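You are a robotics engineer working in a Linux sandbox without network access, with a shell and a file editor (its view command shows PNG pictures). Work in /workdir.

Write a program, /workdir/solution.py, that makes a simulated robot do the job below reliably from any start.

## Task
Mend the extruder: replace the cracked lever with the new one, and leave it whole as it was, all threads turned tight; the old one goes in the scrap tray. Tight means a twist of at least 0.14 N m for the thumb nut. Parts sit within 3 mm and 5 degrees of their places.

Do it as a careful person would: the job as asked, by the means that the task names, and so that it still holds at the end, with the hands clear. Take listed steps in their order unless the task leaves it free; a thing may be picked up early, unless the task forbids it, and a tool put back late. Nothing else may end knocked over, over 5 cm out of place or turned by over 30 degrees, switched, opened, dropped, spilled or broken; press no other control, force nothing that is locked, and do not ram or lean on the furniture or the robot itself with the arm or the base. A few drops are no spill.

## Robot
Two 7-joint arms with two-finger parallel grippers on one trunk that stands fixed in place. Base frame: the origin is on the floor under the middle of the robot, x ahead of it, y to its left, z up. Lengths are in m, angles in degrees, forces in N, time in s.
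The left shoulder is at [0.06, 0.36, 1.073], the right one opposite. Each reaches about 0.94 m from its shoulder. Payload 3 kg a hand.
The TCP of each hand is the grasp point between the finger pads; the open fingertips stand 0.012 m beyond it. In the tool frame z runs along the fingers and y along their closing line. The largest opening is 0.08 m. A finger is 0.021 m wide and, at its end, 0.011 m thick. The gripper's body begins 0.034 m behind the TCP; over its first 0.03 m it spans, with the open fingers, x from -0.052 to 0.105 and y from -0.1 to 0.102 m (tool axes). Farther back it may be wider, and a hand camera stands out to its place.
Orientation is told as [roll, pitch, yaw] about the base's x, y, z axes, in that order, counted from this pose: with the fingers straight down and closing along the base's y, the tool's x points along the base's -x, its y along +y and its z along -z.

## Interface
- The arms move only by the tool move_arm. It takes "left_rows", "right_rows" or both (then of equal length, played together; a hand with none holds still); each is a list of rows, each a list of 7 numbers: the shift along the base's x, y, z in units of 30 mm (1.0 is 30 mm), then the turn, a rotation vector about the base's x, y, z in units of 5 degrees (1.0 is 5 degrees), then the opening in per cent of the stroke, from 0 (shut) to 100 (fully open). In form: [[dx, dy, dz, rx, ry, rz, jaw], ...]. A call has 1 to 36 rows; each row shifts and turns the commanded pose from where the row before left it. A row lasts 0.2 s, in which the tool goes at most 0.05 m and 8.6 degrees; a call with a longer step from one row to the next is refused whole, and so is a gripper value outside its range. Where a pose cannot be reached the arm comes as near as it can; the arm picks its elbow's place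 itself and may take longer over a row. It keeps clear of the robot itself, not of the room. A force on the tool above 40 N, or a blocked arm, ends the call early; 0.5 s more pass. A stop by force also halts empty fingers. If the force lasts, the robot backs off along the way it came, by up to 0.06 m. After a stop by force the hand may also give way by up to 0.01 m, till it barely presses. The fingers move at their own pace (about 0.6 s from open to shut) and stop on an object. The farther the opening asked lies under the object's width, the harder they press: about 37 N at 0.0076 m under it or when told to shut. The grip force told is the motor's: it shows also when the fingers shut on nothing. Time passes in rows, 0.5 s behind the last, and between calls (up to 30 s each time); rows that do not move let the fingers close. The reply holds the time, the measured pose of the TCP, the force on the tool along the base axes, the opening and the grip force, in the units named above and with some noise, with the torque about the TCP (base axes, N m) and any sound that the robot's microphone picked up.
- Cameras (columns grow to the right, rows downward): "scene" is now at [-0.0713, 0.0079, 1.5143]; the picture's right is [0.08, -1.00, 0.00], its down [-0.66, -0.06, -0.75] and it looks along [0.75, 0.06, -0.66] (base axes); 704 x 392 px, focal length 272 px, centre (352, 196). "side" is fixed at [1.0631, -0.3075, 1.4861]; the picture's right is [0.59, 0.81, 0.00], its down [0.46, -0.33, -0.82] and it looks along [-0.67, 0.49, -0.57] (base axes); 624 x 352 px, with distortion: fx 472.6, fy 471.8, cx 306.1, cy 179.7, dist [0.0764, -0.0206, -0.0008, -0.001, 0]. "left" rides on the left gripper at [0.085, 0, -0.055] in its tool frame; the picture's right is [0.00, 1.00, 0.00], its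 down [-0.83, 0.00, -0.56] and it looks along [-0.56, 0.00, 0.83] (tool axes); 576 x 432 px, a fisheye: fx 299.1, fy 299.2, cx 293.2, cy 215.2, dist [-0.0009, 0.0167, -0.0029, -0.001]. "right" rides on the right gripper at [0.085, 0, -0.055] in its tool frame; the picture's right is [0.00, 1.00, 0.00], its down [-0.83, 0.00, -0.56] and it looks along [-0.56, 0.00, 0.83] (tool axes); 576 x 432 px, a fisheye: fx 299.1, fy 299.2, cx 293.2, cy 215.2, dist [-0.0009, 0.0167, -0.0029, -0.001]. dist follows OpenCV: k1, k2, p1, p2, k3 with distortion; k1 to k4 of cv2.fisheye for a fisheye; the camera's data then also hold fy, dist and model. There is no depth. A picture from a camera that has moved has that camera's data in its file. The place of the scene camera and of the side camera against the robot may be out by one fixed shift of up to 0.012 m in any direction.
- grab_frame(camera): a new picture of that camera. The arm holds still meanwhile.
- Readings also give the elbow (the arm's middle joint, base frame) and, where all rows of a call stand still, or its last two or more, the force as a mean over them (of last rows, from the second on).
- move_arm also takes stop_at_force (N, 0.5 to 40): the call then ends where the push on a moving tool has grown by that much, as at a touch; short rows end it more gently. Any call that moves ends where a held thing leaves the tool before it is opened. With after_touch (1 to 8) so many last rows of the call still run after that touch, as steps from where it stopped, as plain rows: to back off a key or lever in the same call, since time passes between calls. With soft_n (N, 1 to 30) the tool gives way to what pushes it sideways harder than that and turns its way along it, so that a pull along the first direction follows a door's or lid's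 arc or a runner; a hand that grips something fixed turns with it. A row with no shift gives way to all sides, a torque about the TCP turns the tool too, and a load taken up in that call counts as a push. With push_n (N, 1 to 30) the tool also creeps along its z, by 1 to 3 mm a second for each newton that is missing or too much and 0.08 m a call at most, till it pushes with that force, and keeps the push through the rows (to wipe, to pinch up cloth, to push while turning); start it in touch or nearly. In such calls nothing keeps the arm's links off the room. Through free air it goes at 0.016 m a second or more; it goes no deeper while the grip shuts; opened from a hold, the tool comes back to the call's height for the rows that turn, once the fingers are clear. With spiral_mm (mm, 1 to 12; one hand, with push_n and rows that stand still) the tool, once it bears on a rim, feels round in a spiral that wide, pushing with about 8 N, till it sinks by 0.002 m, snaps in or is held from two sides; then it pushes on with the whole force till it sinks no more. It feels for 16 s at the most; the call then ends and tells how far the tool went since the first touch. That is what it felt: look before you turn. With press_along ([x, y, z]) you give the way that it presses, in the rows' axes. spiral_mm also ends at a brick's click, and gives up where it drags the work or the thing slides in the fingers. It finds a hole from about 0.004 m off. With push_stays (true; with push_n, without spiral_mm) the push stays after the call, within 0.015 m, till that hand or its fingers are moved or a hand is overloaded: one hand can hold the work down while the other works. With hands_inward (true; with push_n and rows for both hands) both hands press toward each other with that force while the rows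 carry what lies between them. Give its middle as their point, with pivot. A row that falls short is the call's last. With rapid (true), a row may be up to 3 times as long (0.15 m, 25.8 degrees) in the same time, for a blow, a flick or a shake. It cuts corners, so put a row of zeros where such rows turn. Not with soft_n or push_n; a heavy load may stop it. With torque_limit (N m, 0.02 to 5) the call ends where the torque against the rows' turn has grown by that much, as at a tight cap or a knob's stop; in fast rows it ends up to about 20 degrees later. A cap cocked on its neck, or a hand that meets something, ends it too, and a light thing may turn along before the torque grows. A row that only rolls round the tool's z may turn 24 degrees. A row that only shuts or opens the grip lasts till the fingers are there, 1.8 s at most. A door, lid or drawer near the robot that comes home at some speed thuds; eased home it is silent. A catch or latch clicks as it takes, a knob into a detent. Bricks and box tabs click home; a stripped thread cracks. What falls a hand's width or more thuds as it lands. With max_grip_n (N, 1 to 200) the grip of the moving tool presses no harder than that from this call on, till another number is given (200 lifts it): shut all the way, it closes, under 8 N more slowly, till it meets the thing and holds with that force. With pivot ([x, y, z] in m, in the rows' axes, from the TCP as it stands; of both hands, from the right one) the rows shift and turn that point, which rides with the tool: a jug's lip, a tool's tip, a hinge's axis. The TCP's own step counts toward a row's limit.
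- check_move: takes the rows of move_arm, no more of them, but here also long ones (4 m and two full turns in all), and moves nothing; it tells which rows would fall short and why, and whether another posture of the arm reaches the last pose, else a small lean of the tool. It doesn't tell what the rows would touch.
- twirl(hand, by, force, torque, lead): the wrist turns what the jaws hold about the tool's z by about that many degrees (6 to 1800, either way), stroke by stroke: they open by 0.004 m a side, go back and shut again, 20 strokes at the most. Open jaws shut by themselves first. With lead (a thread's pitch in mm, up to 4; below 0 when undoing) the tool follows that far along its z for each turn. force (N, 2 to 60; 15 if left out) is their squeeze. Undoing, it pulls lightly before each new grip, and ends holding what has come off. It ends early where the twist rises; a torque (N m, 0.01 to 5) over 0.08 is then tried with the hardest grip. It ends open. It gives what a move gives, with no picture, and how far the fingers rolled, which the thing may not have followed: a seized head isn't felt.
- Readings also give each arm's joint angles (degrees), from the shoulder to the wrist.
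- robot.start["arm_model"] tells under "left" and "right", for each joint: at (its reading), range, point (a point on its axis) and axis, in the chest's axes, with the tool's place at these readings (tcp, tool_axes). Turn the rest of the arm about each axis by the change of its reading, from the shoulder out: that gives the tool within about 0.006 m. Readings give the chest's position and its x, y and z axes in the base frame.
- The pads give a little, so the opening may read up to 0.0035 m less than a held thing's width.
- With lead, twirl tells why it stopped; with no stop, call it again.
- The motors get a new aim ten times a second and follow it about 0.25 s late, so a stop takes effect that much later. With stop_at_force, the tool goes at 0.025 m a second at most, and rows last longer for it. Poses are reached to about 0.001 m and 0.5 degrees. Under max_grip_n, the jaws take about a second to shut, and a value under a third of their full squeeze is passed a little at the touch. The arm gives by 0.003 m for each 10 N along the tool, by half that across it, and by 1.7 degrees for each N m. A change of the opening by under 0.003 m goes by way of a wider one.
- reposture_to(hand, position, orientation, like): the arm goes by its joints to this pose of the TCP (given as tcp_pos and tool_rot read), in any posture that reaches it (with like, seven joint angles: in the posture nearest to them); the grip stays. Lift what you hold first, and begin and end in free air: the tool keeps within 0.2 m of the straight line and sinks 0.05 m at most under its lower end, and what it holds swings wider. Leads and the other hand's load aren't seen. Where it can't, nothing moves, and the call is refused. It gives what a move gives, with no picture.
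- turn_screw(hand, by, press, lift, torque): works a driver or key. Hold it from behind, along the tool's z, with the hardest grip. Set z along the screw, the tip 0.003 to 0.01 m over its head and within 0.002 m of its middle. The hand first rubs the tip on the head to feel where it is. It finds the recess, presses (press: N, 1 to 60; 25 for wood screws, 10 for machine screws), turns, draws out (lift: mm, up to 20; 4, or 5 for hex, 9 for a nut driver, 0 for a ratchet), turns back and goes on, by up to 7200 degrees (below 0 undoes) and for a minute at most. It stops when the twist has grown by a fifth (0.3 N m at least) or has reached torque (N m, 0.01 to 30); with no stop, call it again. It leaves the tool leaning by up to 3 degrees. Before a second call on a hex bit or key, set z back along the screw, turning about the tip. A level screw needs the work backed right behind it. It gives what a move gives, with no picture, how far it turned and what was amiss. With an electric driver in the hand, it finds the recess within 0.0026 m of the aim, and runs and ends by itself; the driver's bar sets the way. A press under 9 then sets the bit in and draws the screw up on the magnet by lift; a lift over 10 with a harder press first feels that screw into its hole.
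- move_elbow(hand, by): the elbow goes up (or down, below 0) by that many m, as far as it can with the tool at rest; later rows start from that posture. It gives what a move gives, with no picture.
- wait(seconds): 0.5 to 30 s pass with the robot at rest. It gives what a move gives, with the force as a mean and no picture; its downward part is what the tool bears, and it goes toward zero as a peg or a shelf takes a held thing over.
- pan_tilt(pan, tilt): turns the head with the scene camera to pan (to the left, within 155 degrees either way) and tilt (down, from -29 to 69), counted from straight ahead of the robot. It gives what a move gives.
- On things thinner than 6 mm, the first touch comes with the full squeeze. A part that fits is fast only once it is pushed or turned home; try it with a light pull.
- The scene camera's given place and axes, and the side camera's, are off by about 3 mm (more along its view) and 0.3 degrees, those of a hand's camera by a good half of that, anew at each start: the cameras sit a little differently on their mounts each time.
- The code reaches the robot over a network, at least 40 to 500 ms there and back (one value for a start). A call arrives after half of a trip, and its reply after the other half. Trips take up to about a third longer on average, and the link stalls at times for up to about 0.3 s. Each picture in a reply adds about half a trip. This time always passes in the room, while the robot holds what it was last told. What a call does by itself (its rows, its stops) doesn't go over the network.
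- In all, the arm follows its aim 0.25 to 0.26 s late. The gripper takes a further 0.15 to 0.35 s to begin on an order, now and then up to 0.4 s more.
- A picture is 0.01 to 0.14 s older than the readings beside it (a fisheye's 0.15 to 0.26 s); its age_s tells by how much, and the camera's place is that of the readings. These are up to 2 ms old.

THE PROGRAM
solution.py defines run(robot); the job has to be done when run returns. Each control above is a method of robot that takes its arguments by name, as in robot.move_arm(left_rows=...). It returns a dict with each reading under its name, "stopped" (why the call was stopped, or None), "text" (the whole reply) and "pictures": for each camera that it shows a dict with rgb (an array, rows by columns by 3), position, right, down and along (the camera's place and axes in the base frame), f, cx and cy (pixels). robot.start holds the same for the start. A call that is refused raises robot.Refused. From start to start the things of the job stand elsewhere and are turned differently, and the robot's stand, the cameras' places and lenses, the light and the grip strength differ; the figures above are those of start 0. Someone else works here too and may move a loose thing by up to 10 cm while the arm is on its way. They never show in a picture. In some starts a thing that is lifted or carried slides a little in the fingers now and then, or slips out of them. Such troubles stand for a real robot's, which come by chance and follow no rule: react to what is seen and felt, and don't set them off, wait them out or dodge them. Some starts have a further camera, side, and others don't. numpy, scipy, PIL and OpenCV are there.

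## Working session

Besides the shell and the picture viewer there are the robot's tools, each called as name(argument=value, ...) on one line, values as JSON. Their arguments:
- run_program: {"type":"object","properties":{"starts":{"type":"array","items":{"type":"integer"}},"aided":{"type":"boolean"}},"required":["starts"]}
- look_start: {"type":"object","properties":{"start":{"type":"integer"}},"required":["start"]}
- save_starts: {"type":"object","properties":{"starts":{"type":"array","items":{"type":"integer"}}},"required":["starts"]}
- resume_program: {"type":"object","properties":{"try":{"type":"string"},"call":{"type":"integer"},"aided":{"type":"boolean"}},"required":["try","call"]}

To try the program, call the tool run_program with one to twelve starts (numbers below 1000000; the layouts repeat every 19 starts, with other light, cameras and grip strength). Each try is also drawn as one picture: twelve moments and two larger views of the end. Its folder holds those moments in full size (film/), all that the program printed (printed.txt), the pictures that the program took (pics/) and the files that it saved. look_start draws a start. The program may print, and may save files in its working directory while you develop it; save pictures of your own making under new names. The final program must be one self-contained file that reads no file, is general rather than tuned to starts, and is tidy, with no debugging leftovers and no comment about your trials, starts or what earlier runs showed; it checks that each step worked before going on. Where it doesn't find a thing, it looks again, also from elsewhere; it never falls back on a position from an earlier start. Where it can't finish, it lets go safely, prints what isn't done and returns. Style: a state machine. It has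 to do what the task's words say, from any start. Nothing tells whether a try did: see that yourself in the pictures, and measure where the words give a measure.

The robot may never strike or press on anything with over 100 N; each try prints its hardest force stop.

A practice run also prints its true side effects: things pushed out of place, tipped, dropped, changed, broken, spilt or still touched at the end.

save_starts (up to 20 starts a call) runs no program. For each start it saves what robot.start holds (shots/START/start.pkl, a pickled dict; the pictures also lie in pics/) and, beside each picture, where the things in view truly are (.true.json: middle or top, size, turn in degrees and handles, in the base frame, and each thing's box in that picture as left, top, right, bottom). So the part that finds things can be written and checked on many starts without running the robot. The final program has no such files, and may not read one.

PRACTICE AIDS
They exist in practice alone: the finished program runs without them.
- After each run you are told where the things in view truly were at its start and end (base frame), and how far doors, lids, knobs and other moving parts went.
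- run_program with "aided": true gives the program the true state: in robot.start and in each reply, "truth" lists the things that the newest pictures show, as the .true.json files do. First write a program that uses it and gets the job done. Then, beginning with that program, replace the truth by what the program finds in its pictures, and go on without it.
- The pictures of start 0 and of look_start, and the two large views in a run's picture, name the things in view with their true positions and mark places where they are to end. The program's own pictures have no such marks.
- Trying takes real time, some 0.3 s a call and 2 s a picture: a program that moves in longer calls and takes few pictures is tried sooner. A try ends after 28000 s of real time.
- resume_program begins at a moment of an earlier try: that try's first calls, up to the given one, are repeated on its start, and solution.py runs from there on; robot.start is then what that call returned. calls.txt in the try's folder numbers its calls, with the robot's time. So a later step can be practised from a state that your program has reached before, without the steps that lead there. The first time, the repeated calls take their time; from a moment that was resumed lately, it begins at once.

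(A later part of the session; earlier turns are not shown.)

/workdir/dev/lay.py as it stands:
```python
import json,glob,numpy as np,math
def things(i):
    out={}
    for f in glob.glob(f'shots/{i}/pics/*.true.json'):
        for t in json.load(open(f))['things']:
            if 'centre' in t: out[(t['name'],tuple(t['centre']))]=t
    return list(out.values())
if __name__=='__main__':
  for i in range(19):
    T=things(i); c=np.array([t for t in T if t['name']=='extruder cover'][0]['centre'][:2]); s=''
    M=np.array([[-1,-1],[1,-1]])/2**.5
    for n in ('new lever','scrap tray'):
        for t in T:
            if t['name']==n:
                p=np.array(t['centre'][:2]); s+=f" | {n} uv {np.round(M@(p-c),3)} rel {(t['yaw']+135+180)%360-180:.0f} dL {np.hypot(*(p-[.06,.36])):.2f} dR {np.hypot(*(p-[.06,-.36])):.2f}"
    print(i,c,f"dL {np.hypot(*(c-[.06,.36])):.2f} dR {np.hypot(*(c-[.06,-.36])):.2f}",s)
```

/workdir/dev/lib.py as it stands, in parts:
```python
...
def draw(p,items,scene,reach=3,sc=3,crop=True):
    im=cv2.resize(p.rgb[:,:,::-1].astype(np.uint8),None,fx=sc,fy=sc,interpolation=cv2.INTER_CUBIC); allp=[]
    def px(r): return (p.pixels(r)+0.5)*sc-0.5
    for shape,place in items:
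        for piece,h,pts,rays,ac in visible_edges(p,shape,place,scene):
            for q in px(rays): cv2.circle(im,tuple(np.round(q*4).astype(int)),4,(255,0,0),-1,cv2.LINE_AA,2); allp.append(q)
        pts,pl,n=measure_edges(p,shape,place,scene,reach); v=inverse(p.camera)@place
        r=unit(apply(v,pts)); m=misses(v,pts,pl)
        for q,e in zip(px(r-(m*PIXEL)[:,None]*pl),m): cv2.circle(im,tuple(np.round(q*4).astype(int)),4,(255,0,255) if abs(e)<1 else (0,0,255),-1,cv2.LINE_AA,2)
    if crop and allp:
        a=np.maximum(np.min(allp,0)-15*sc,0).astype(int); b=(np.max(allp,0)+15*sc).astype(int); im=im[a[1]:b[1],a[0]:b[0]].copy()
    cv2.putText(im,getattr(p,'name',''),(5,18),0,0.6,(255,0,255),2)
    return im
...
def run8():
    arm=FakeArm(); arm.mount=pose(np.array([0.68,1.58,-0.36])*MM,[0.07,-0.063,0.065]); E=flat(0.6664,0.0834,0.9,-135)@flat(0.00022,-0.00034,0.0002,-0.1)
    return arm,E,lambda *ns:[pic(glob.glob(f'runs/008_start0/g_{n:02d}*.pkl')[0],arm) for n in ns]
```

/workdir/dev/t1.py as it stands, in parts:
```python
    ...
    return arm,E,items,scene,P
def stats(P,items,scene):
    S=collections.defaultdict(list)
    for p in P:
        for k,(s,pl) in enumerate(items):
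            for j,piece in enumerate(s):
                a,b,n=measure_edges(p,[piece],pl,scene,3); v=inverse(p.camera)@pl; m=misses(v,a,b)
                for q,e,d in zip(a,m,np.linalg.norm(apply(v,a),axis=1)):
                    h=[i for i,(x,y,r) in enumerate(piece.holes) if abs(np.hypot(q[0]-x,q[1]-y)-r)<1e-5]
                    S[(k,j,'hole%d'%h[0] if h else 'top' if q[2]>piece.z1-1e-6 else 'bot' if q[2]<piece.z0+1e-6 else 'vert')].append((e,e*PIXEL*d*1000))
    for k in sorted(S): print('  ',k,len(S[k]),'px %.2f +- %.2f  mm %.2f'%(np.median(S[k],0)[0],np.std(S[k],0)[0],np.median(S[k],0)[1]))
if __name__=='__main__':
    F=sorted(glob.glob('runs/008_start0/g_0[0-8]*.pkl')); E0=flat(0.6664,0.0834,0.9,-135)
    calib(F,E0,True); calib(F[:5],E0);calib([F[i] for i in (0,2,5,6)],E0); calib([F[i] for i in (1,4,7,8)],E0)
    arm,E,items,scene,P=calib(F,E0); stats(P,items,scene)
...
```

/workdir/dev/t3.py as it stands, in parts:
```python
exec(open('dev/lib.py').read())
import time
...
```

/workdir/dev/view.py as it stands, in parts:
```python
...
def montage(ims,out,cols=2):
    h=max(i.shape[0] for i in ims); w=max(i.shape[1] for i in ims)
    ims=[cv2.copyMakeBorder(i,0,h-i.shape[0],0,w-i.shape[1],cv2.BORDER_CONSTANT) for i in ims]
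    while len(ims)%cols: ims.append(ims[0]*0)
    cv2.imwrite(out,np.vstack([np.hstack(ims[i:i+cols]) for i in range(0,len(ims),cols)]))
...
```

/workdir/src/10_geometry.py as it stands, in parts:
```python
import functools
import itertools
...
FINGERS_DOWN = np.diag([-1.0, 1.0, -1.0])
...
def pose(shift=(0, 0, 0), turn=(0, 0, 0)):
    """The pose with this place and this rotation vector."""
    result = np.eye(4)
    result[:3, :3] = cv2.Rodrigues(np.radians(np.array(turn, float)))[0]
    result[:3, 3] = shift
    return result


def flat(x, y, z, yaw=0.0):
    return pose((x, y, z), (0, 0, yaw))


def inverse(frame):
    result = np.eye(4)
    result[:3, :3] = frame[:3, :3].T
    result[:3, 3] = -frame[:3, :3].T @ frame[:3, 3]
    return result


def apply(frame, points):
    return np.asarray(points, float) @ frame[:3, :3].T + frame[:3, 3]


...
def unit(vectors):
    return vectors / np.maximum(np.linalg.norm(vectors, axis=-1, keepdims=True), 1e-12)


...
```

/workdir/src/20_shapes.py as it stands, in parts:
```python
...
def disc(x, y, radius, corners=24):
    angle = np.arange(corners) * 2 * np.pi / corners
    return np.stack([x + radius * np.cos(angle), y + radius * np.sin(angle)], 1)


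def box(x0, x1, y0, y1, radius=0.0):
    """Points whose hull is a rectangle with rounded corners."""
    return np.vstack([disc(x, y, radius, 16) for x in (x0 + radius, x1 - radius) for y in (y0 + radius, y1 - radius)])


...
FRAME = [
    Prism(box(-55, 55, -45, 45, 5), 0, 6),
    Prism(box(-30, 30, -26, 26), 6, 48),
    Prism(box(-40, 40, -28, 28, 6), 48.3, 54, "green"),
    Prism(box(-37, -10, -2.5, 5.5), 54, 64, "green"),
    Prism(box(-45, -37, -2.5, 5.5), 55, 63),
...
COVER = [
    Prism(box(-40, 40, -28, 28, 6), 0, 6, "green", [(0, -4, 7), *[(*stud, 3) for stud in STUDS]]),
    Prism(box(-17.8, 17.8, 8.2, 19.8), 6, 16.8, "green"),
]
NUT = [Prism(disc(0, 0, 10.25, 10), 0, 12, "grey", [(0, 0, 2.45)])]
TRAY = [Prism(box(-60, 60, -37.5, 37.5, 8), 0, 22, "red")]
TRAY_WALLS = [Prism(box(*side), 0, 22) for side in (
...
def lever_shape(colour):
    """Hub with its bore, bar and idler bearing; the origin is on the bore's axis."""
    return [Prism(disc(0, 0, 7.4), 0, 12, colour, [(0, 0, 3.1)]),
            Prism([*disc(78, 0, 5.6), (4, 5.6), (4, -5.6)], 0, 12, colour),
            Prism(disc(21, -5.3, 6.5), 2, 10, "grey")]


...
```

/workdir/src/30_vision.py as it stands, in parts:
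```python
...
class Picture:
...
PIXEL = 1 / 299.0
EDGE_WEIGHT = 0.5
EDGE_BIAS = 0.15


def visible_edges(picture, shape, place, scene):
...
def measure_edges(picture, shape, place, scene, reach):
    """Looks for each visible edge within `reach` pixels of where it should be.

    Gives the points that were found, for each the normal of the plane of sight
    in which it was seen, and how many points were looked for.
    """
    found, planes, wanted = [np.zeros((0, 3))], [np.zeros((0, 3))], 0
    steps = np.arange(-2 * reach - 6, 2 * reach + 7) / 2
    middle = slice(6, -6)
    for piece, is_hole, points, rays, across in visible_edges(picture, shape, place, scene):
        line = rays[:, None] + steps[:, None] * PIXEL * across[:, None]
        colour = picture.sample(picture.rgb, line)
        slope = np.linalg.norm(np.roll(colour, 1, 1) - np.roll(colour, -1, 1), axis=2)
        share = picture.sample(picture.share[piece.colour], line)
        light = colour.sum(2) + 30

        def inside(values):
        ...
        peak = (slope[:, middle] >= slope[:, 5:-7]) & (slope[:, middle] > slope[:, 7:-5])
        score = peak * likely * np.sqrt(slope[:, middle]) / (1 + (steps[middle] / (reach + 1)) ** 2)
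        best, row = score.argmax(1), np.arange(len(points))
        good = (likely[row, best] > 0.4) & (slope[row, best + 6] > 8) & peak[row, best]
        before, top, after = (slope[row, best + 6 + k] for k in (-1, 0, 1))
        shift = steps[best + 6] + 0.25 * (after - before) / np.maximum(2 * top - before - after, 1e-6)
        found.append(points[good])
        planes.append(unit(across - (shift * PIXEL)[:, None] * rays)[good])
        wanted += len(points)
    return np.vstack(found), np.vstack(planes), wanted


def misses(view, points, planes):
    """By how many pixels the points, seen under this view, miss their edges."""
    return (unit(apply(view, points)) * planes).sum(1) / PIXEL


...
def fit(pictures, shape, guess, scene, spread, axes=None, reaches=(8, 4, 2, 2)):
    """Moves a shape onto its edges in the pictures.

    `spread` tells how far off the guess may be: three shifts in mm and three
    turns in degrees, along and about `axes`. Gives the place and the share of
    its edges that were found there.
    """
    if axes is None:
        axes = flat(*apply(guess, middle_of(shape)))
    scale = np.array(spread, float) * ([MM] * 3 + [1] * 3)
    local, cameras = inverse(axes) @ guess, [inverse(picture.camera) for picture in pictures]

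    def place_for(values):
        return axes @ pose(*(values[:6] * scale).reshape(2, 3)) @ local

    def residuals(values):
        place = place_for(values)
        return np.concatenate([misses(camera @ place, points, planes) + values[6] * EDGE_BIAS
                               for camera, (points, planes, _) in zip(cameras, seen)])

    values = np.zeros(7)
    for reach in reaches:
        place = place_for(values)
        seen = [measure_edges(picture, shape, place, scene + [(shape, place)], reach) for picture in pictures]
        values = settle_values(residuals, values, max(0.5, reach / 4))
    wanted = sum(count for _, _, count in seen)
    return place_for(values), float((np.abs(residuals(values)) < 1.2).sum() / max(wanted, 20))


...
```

View /workdir/v/a.png

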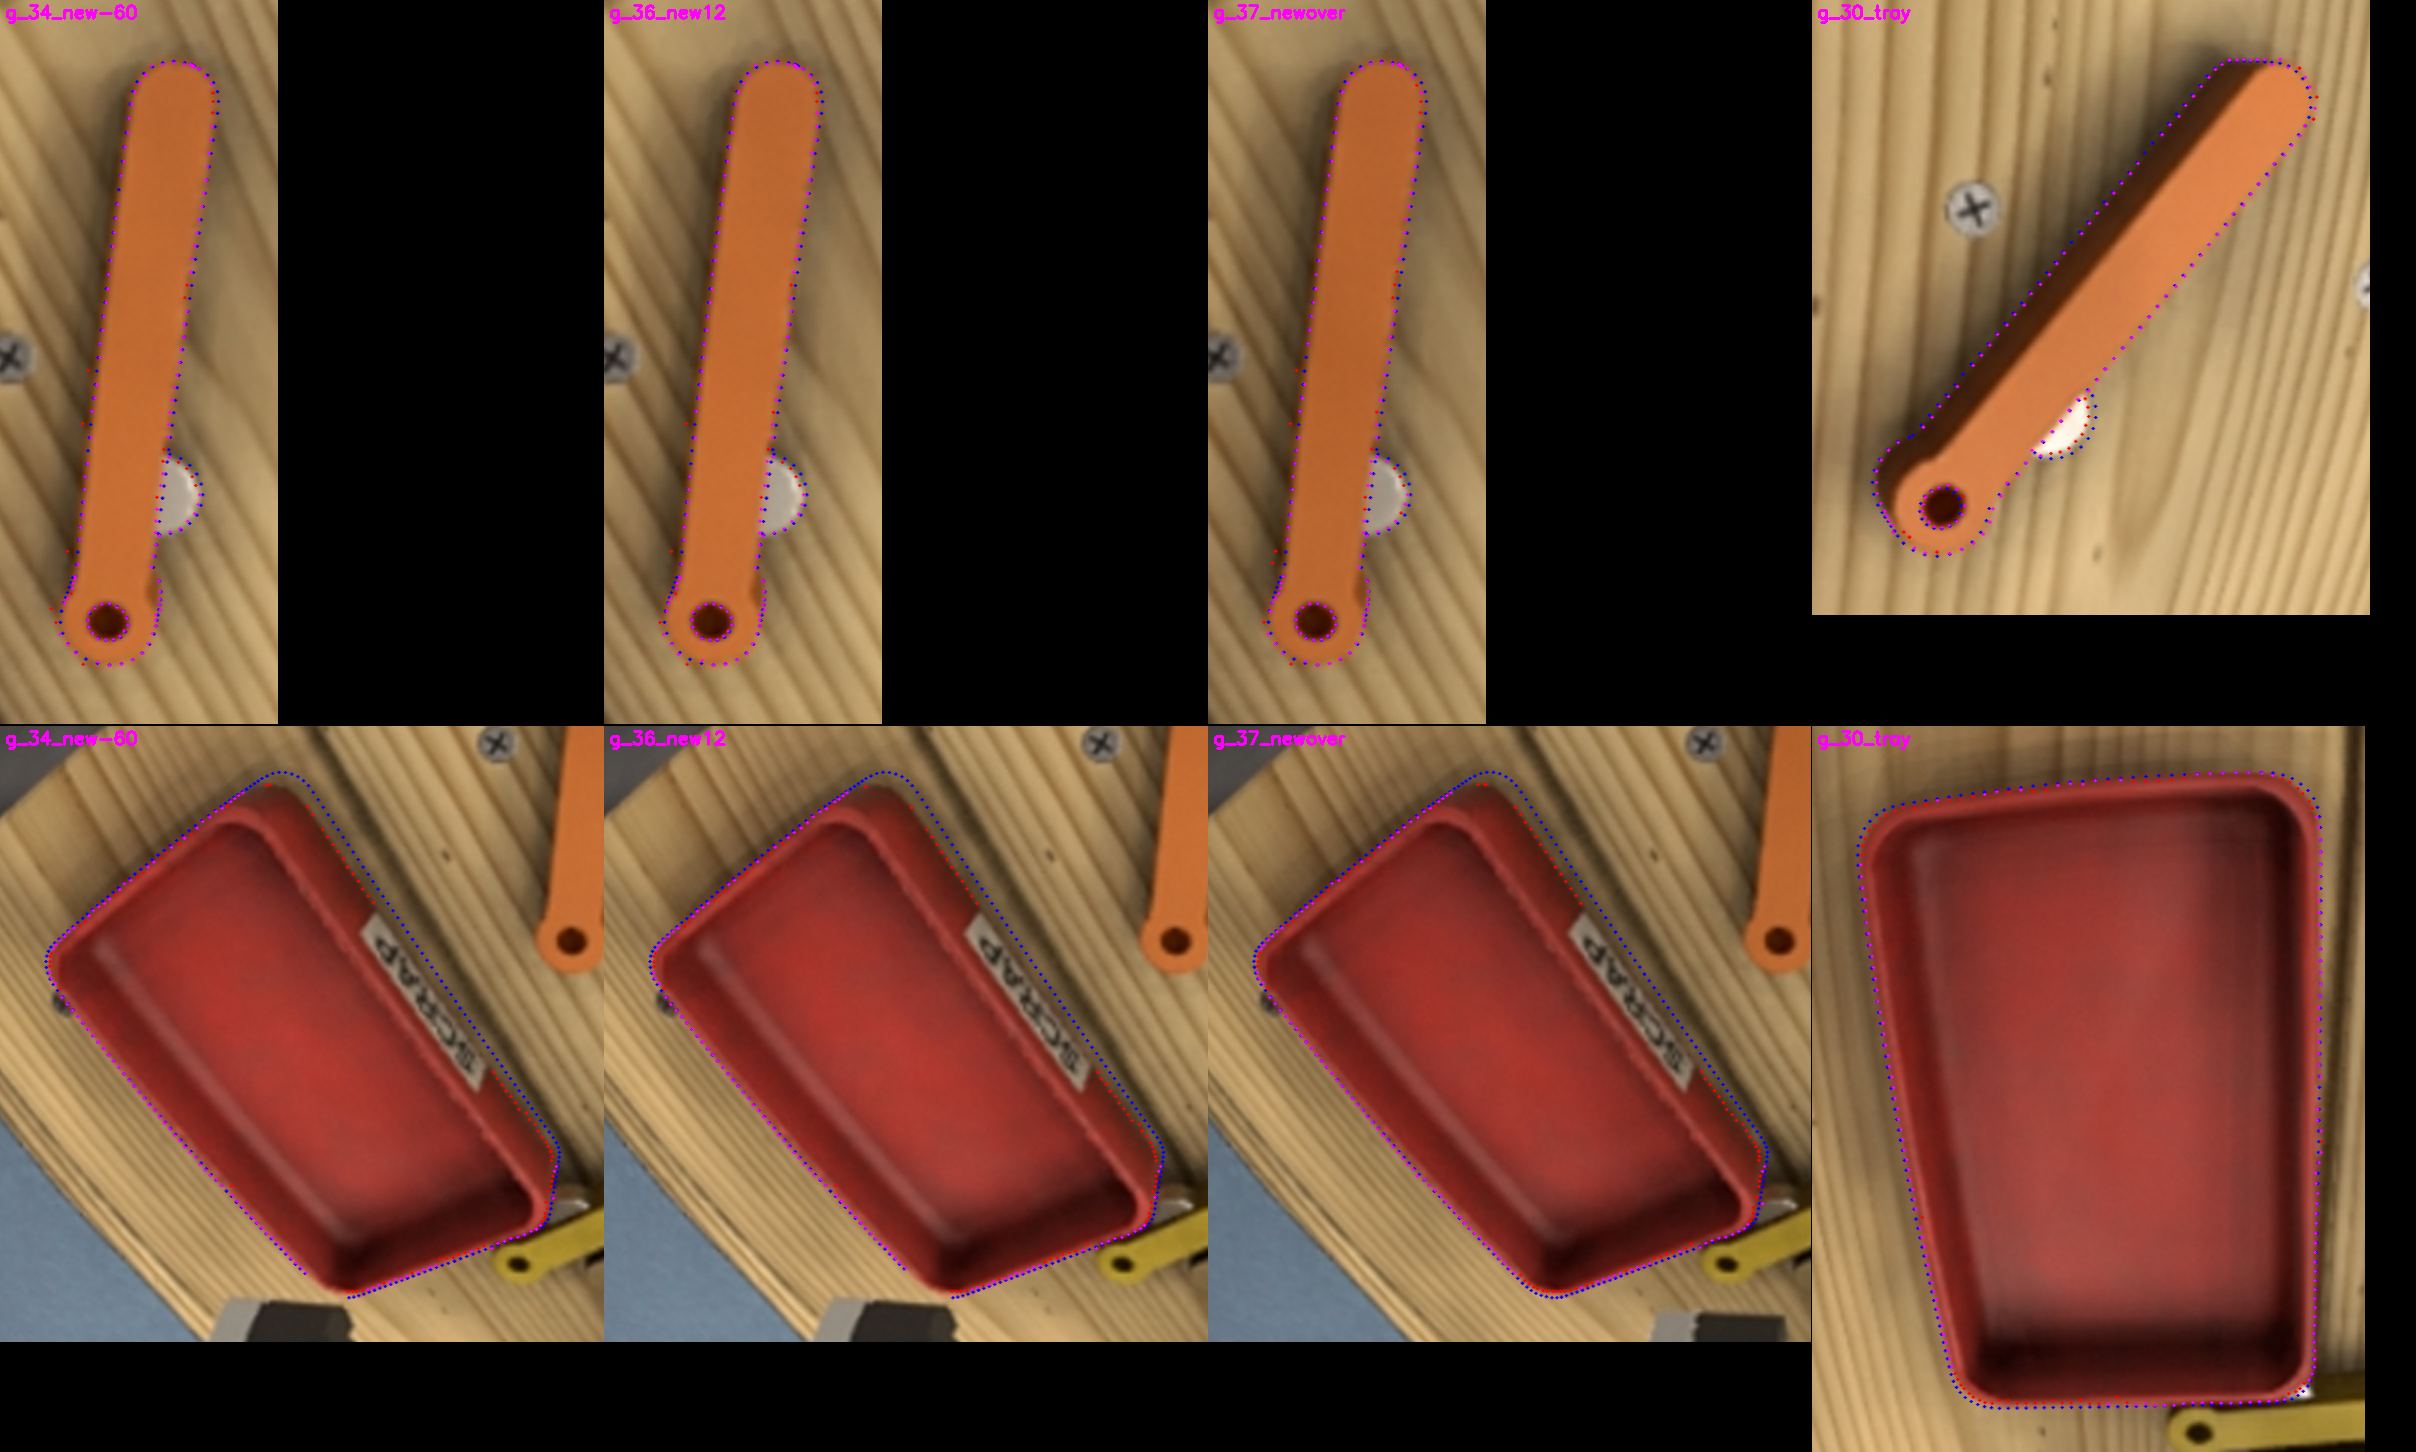

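```bash
cd /workdir; python3 - <<'EOF'
s=open('src/20_shapes.py').read()
s=s.replace('box(-60, 60, -37.5, 37.5, 8), 0, 22, "red")','box(-59.6, 59.6, -37.2, 37.2, 9), 4, 21.5, "red")')
s=s.replace('disc(0, 0, 7.4)','disc(0, 0, 7.3)').replace('[*disc(78, 0, 5.6), (4, 5.6), (4, -5.6)]','[*disc(78, 0, 5.45), (4, 5.45), (4, -5.45)]').replace('disc(21, -5.3, 6.5), 2, 10','disc(21, -5.3, 6.3), 3, 9')
open('src/20_shapes.py','w').write(s)
s=open('src/30_vision.py').read()
s=s.replace('''    Gives the points that were found, for each the normal of the plane of sight
    in which it was seen, and how many points were looked for.
    """
    found, planes, wanted = [np.zeros((0, 3))], [np.zeros((0, 3))], 0
''','''    Gives the points that were found, for each the normal of the plane of sight
    in which it was seen and its worth, and the worth of all that were looked
    for. Small features are worth nearly as much as long outlines.
    """
    found, planes, worth, wanted = [np.zeros((0, 3))], [np.zeros((0, 3))], [], 0.0
''').replace('''        wanted += len(points)
    return np.vstack(found), np.vstack(planes), wanted''','''        worth += [1 / (len(points) + 15)] * good.sum()
        wanted += len(points) / (len(points) + 15)
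    return Edges(np.vstack(found), np.vstack(planes), np.array(worth), wanted)''')
s=s.replace('''def misses(view, points, planes):
    """By how many pixels the points, seen under this view, miss their edges."""
    return (unit(apply(view, points)) * planes).sum(1) / PIXEL
''','''def misses(view, edges):
    """By how many pixels the points, seen under this view, miss their edges."""
    return (unit(apply(view, edges.points)) * edges.planes).sum(1) / PIXEL


def agreement(seen, errors):
    """From 0 to 1: how well the edges that were looked for are where they should be."""
    worth = np.concatenate([edges.worth for edges in seen])
    return float((worth / (1 + (errors / 1.3) ** 4)).sum() / max(sum(edges.wanted for edges in seen), 0.8))
''')
s=s.replace('''        return np.concatenate([misses(camera @ place, points, planes) + values[6] * EDGE_BIAS
                               for camera, (points, planes, _) in zip(cameras, seen)])''','''        errors = [misses(camera @ place, edges) for camera, edges in zip(cameras, seen)]
        return np.concatenate(errors) + values[6] * EDGE_BIAS''')
s=s.replace('''    wanted = sum(count for _, _, count in seen)
    return place_for(values), float((np.abs(residuals(values)) < 1.2).sum() / max(wanted, 20))''','''    return place_for(values), agreement(seen, residuals(values))''')
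s=s.replace('EDGE_BIAS = 0.15\n','EDGE_BIAS = 0.15\nEdges = collections.namedtuple("Edges", "points planes worth wanted")\n')
open('src/30_vision.py','w').write(s)
s=open('src/10_geometry.py').read().replace('import functools','import collections\nimport functools'); open('src/10_geometry.py','w').write(s)
s=open('dev/lib.py').read()
s=s.replace('pts,pl,n=measure_edges(p,shape,place,scene,reach);','ed=measure_edges(p,shape,place,scene,reach); pts,pl=ed[:2];').replace('misses(v,pts,pl)','misses(v,ed)')
s+='''
def stats(P,items,scene):
    S=collections.defaultdict(list)
    for p in P:
        for k,(s,pl) in enumerate(items):
            for j,piece in enumerate(s):
                ed=measure_edges(p,[piece],pl,scene,3); a=ed.points; v=inverse(p.camera)@pl; m=misses(v,ed)
                for q,e,d in zip(a,m,np.linalg.norm(apply(v,a),axis=1)):
                    h=[i for i,(x,y,r) in enumerate(piece.holes) if abs(np.hypot(q[0]-x,q[1]-y)-r)<1e-5]
                    S[(k,j,'hole%d'%h[0] if h else 'top' if q[2]>piece.z1-1e-6 else 'bot' if q[2]<piece.z0+1e-6 else 'vert')].append((e,e*PIXEL*d*1000))
    for k in sorted(S): print('  ',k,len(S[k]),'px %.2f +- %.2f  mm %.2f'%(np.median(S[k],0)[0],np.std(S[k],0)[0],np.median(S[k],0)[1]))
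def six(T): return np.r_[T[:3,3]*1000,Rotation.from_matrix(T[:3,:3]).as_rotvec(degrees=True)].round(2)
'''
open('dev/lib.py','w').write(s)
EOF
cat > dev/t5.py <<'EOF'
exec(open('dev/t3.py').read().split("if __name__")[0])
arm,E,get=run8(); ims=[]
D=np.eye(4); D[:3,:3]=FINGERS_DOWN
rng=np.random.default_rng(0)
for n,shape,grip,scene in ((10,NUT,flat(0,0,0.014)@D,[(FRAME,E),(COVER,E@flat(0,0,0.067))]),(14,NUT,flat(0,0,0.014)@D,[(FRAME,E),(COVER,E@flat(0,0,0.067))]),
   (20,COVER,flat(0,0.014,0.020,180)@D,[(FRAME,E)]),(21,COVER,flat(0,0.014,0.020,180)@D,[(FRAME,E)]),(22,COVER,flat(0,0.014,0.020,180)@D,[(FRAME,E)]),(43,COVER,flat(0,0.014,0.020,180)@D,[(FRAME,E)]),
   (28,OLD,flat(0.059,0,0.019,180)@D,[(FRAME,E)]),(29,OLD,flat(0.059,0,0.019,180)@D,[(FRAME,E)])):
    p=get(n)[0]; G=p.tool@inverse(grip); print(p.name)
    q,s=fit([p],shape,G,scene,(3,0.3,0.5,0.3,0.5,0.5),p.tool); print('  tight',six(inverse(p.tool)@q@grip),'%.2f'%s)
    for k in range(4):
        d=pose(rng.normal(size=3)*[0.0015,0,0.0015],[0,rng.normal()*3,0]) if k else np.eye(4)
        q,s=fit([p],shape,p.tool@d@inverse(grip),scene,(4,0.3,4,0.5,6,0.7),p.tool,reaches=(10,6,3,2,2)); print('  loose',six(inverse(p.tool)@q@grip),'%.2f'%s,'from',six(d)[[0,2,4]])
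        if k==0: ims.append(draw(p,[(shape,q)],scene+[(shape,q)],sc=7 if shape is NUT else 3))
montage(ims,'v/a.png',4)
EOF
python3 dev/t5.py
```

```text
g_10_nutheld
  tight [-0.83  0.01  0.14 -0.    0.13 -0.  ] 0.74
  loose [-2.7  -0.05  1.37 -0.    1.98 -0.01] 0.90 from [0. 0. 0.]
  loose [-2.83 -0.04  1.46  0.    1.86 -0.01] 0.90 from [0.19 0.96 0.31]
  loose [-3.28 -0.05  1.79  0.01  1.79 -0.01] 0.90 from [-0.8   1.96  2.84]
  loose [-2.89 -0.04  1.5  -0.    1.88 -0.  ] 0.90 from [-1.06 -0.93  0.12]
g_14_nutheld
  tight [-1.05  0.08  0.14 -0.    0.14 -0.  ] 0.74
  loose [-3.04  0.11  1.5  -0.01  1.64 -0.  ] 0.91 from [0. 0. 0.]
  loose [-4.06  0.11  2.21  0.01  1.   -0.05] 0.93 from [-3.49 -1.87 -2.2 ]
  loose [-3.31  0.11  1.69 -0.02  1.66 -0.01] 0.92 from [-0.82  0.62  3.13]
  loose [-2.65  0.11  1.22 -0.01  1.91 -0.  ] 0.88 from [-0.19 -1.    1.05]
g_20_ribheld
  tight [-0.23  0.27 -0.65 -0.3   0.17  0.14] 0.78
  loose [-0.14  0.23 -0.76 -0.4   0.22  0.14] 0.80 from [0. 0. 0.]
  loose [-0.14  0.21 -0.78 -0.39  0.21  0.19] 0.77 from [ 1.36 -1.12 -2.77]
  loose [-0.15  0.21 -0.77 -0.4   0.22  0.16] 0.80 from [-0.69 -1.51 -0.63]
  loose [-0.17  0.22 -0.75 -0.42  0.23  0.13] 0.82 from [-0.24  0.32  1.07]
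g_21_coverlift
  tight [-0.21  0.35 -0.47 -0.28  0.06  0.1 ] 0.85
  loose [-0.12  0.28 -0.5  -0.43 -0.    0.12] 0.86 from [0. 0. 0.]
  loose [-0.11  0.27 -0.49 -0.46 -0.02  0.14] 0.85 from [-0.98  1.18  4.48]
  loose [-0.13  0.28 -0.47 -0.46 -0.01  0.1 ] 0.86 from [-1.89  2.02  2.34]
  loose [-0.12  0.28 -0.49 -0.45 -0.    0.11] 0.86 from [0.4  2.19 5.88]
g_22_coverput
  tight [-0.38  0.24 -0.26 -0.07  0.3   0.12] 0.97
  loose [-0.34  0.22 -0.35 -0.05  0.41  0.07] 0.97 from [0. 0. 0.]
  loose [-0.34  0.22 -0.34 -0.06  0.4   0.07] 0.97 from [ 2.7   0.54 -3.62]
  loose [-0.34  0.22 -0.36 -0.04  0.42  0.07] 0.98 from [-0.01 -1.93  1.19]
  loose [-0.33  0.22 -0.38 -0.04  0.44  0.05] 0.97 from [ 0.64 -1.78 -1.99]
g_43_coverhover
  tight [-0.35  0.29 -0.2  -0.21  0.13  0.05] 0.80
  loose [-0.28  0.22 -0.18 -0.36  0.09  0.08] 0.79 from [0. 0. 0.]
  loose [-0.31  0.22 -0.15 -0.38  0.1   0.07] 0.80 from [-0.65  2.61 -1.49]
  loose [-0.31  0.22 -0.16 -0.37  0.11  0.08] 0.79 from [0.49 2.38 3.96]
  loose [-0.28  0.22 -0.18 -0.35  0.1   0.09] 0.80 from [0.95 0.08 2.05]
g_28_oldheld
  tight [ 1.2   0.15 -0.26 -0.03 -0.29  0.19] 0.73
  loose [ 1.95  0.16 -1.19 -0.07  0.12  0.24] 0.75 from [0. 0. 0.]
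  loose [ 1.7   0.14 -0.84 -0.09 -0.12  0.24] 0.76 from [ 1.51  2.73 -3.96]
  loose [ 2.04  0.16 -1.32 -0.06  0.22  0.27] 0.75 from [-0.99  0.07  6.01]
  loose [ 2.01  0.16 -1.26 -0.06  0.15  0.25] 0.75 from [ 0.28 -0.57 -3.27]
g_29_oldlift
  tight [ 0.92 -0.07 -0.3   0.02 -0.33  0.03] 0.84
  loose [ 1.98 -0.08 -1.69  0.03  0.42  0.02] 0.90 from [0. 0. 0.]
  loose [ 1.87 -0.07 -1.56  0.03  0.37  0.01] 0.88 from [-1.92  0.87  3.88]
  loose [ 2.06 -0.08 -1.8   0.03  0.51  0.02] 0.88 from [-1.13 -0.43  4.72]
  loose [ 1.99 -0.08 -1.7   0.03  0.44  0.01] 0.88 from [-0.65  0.37  3.09]
```

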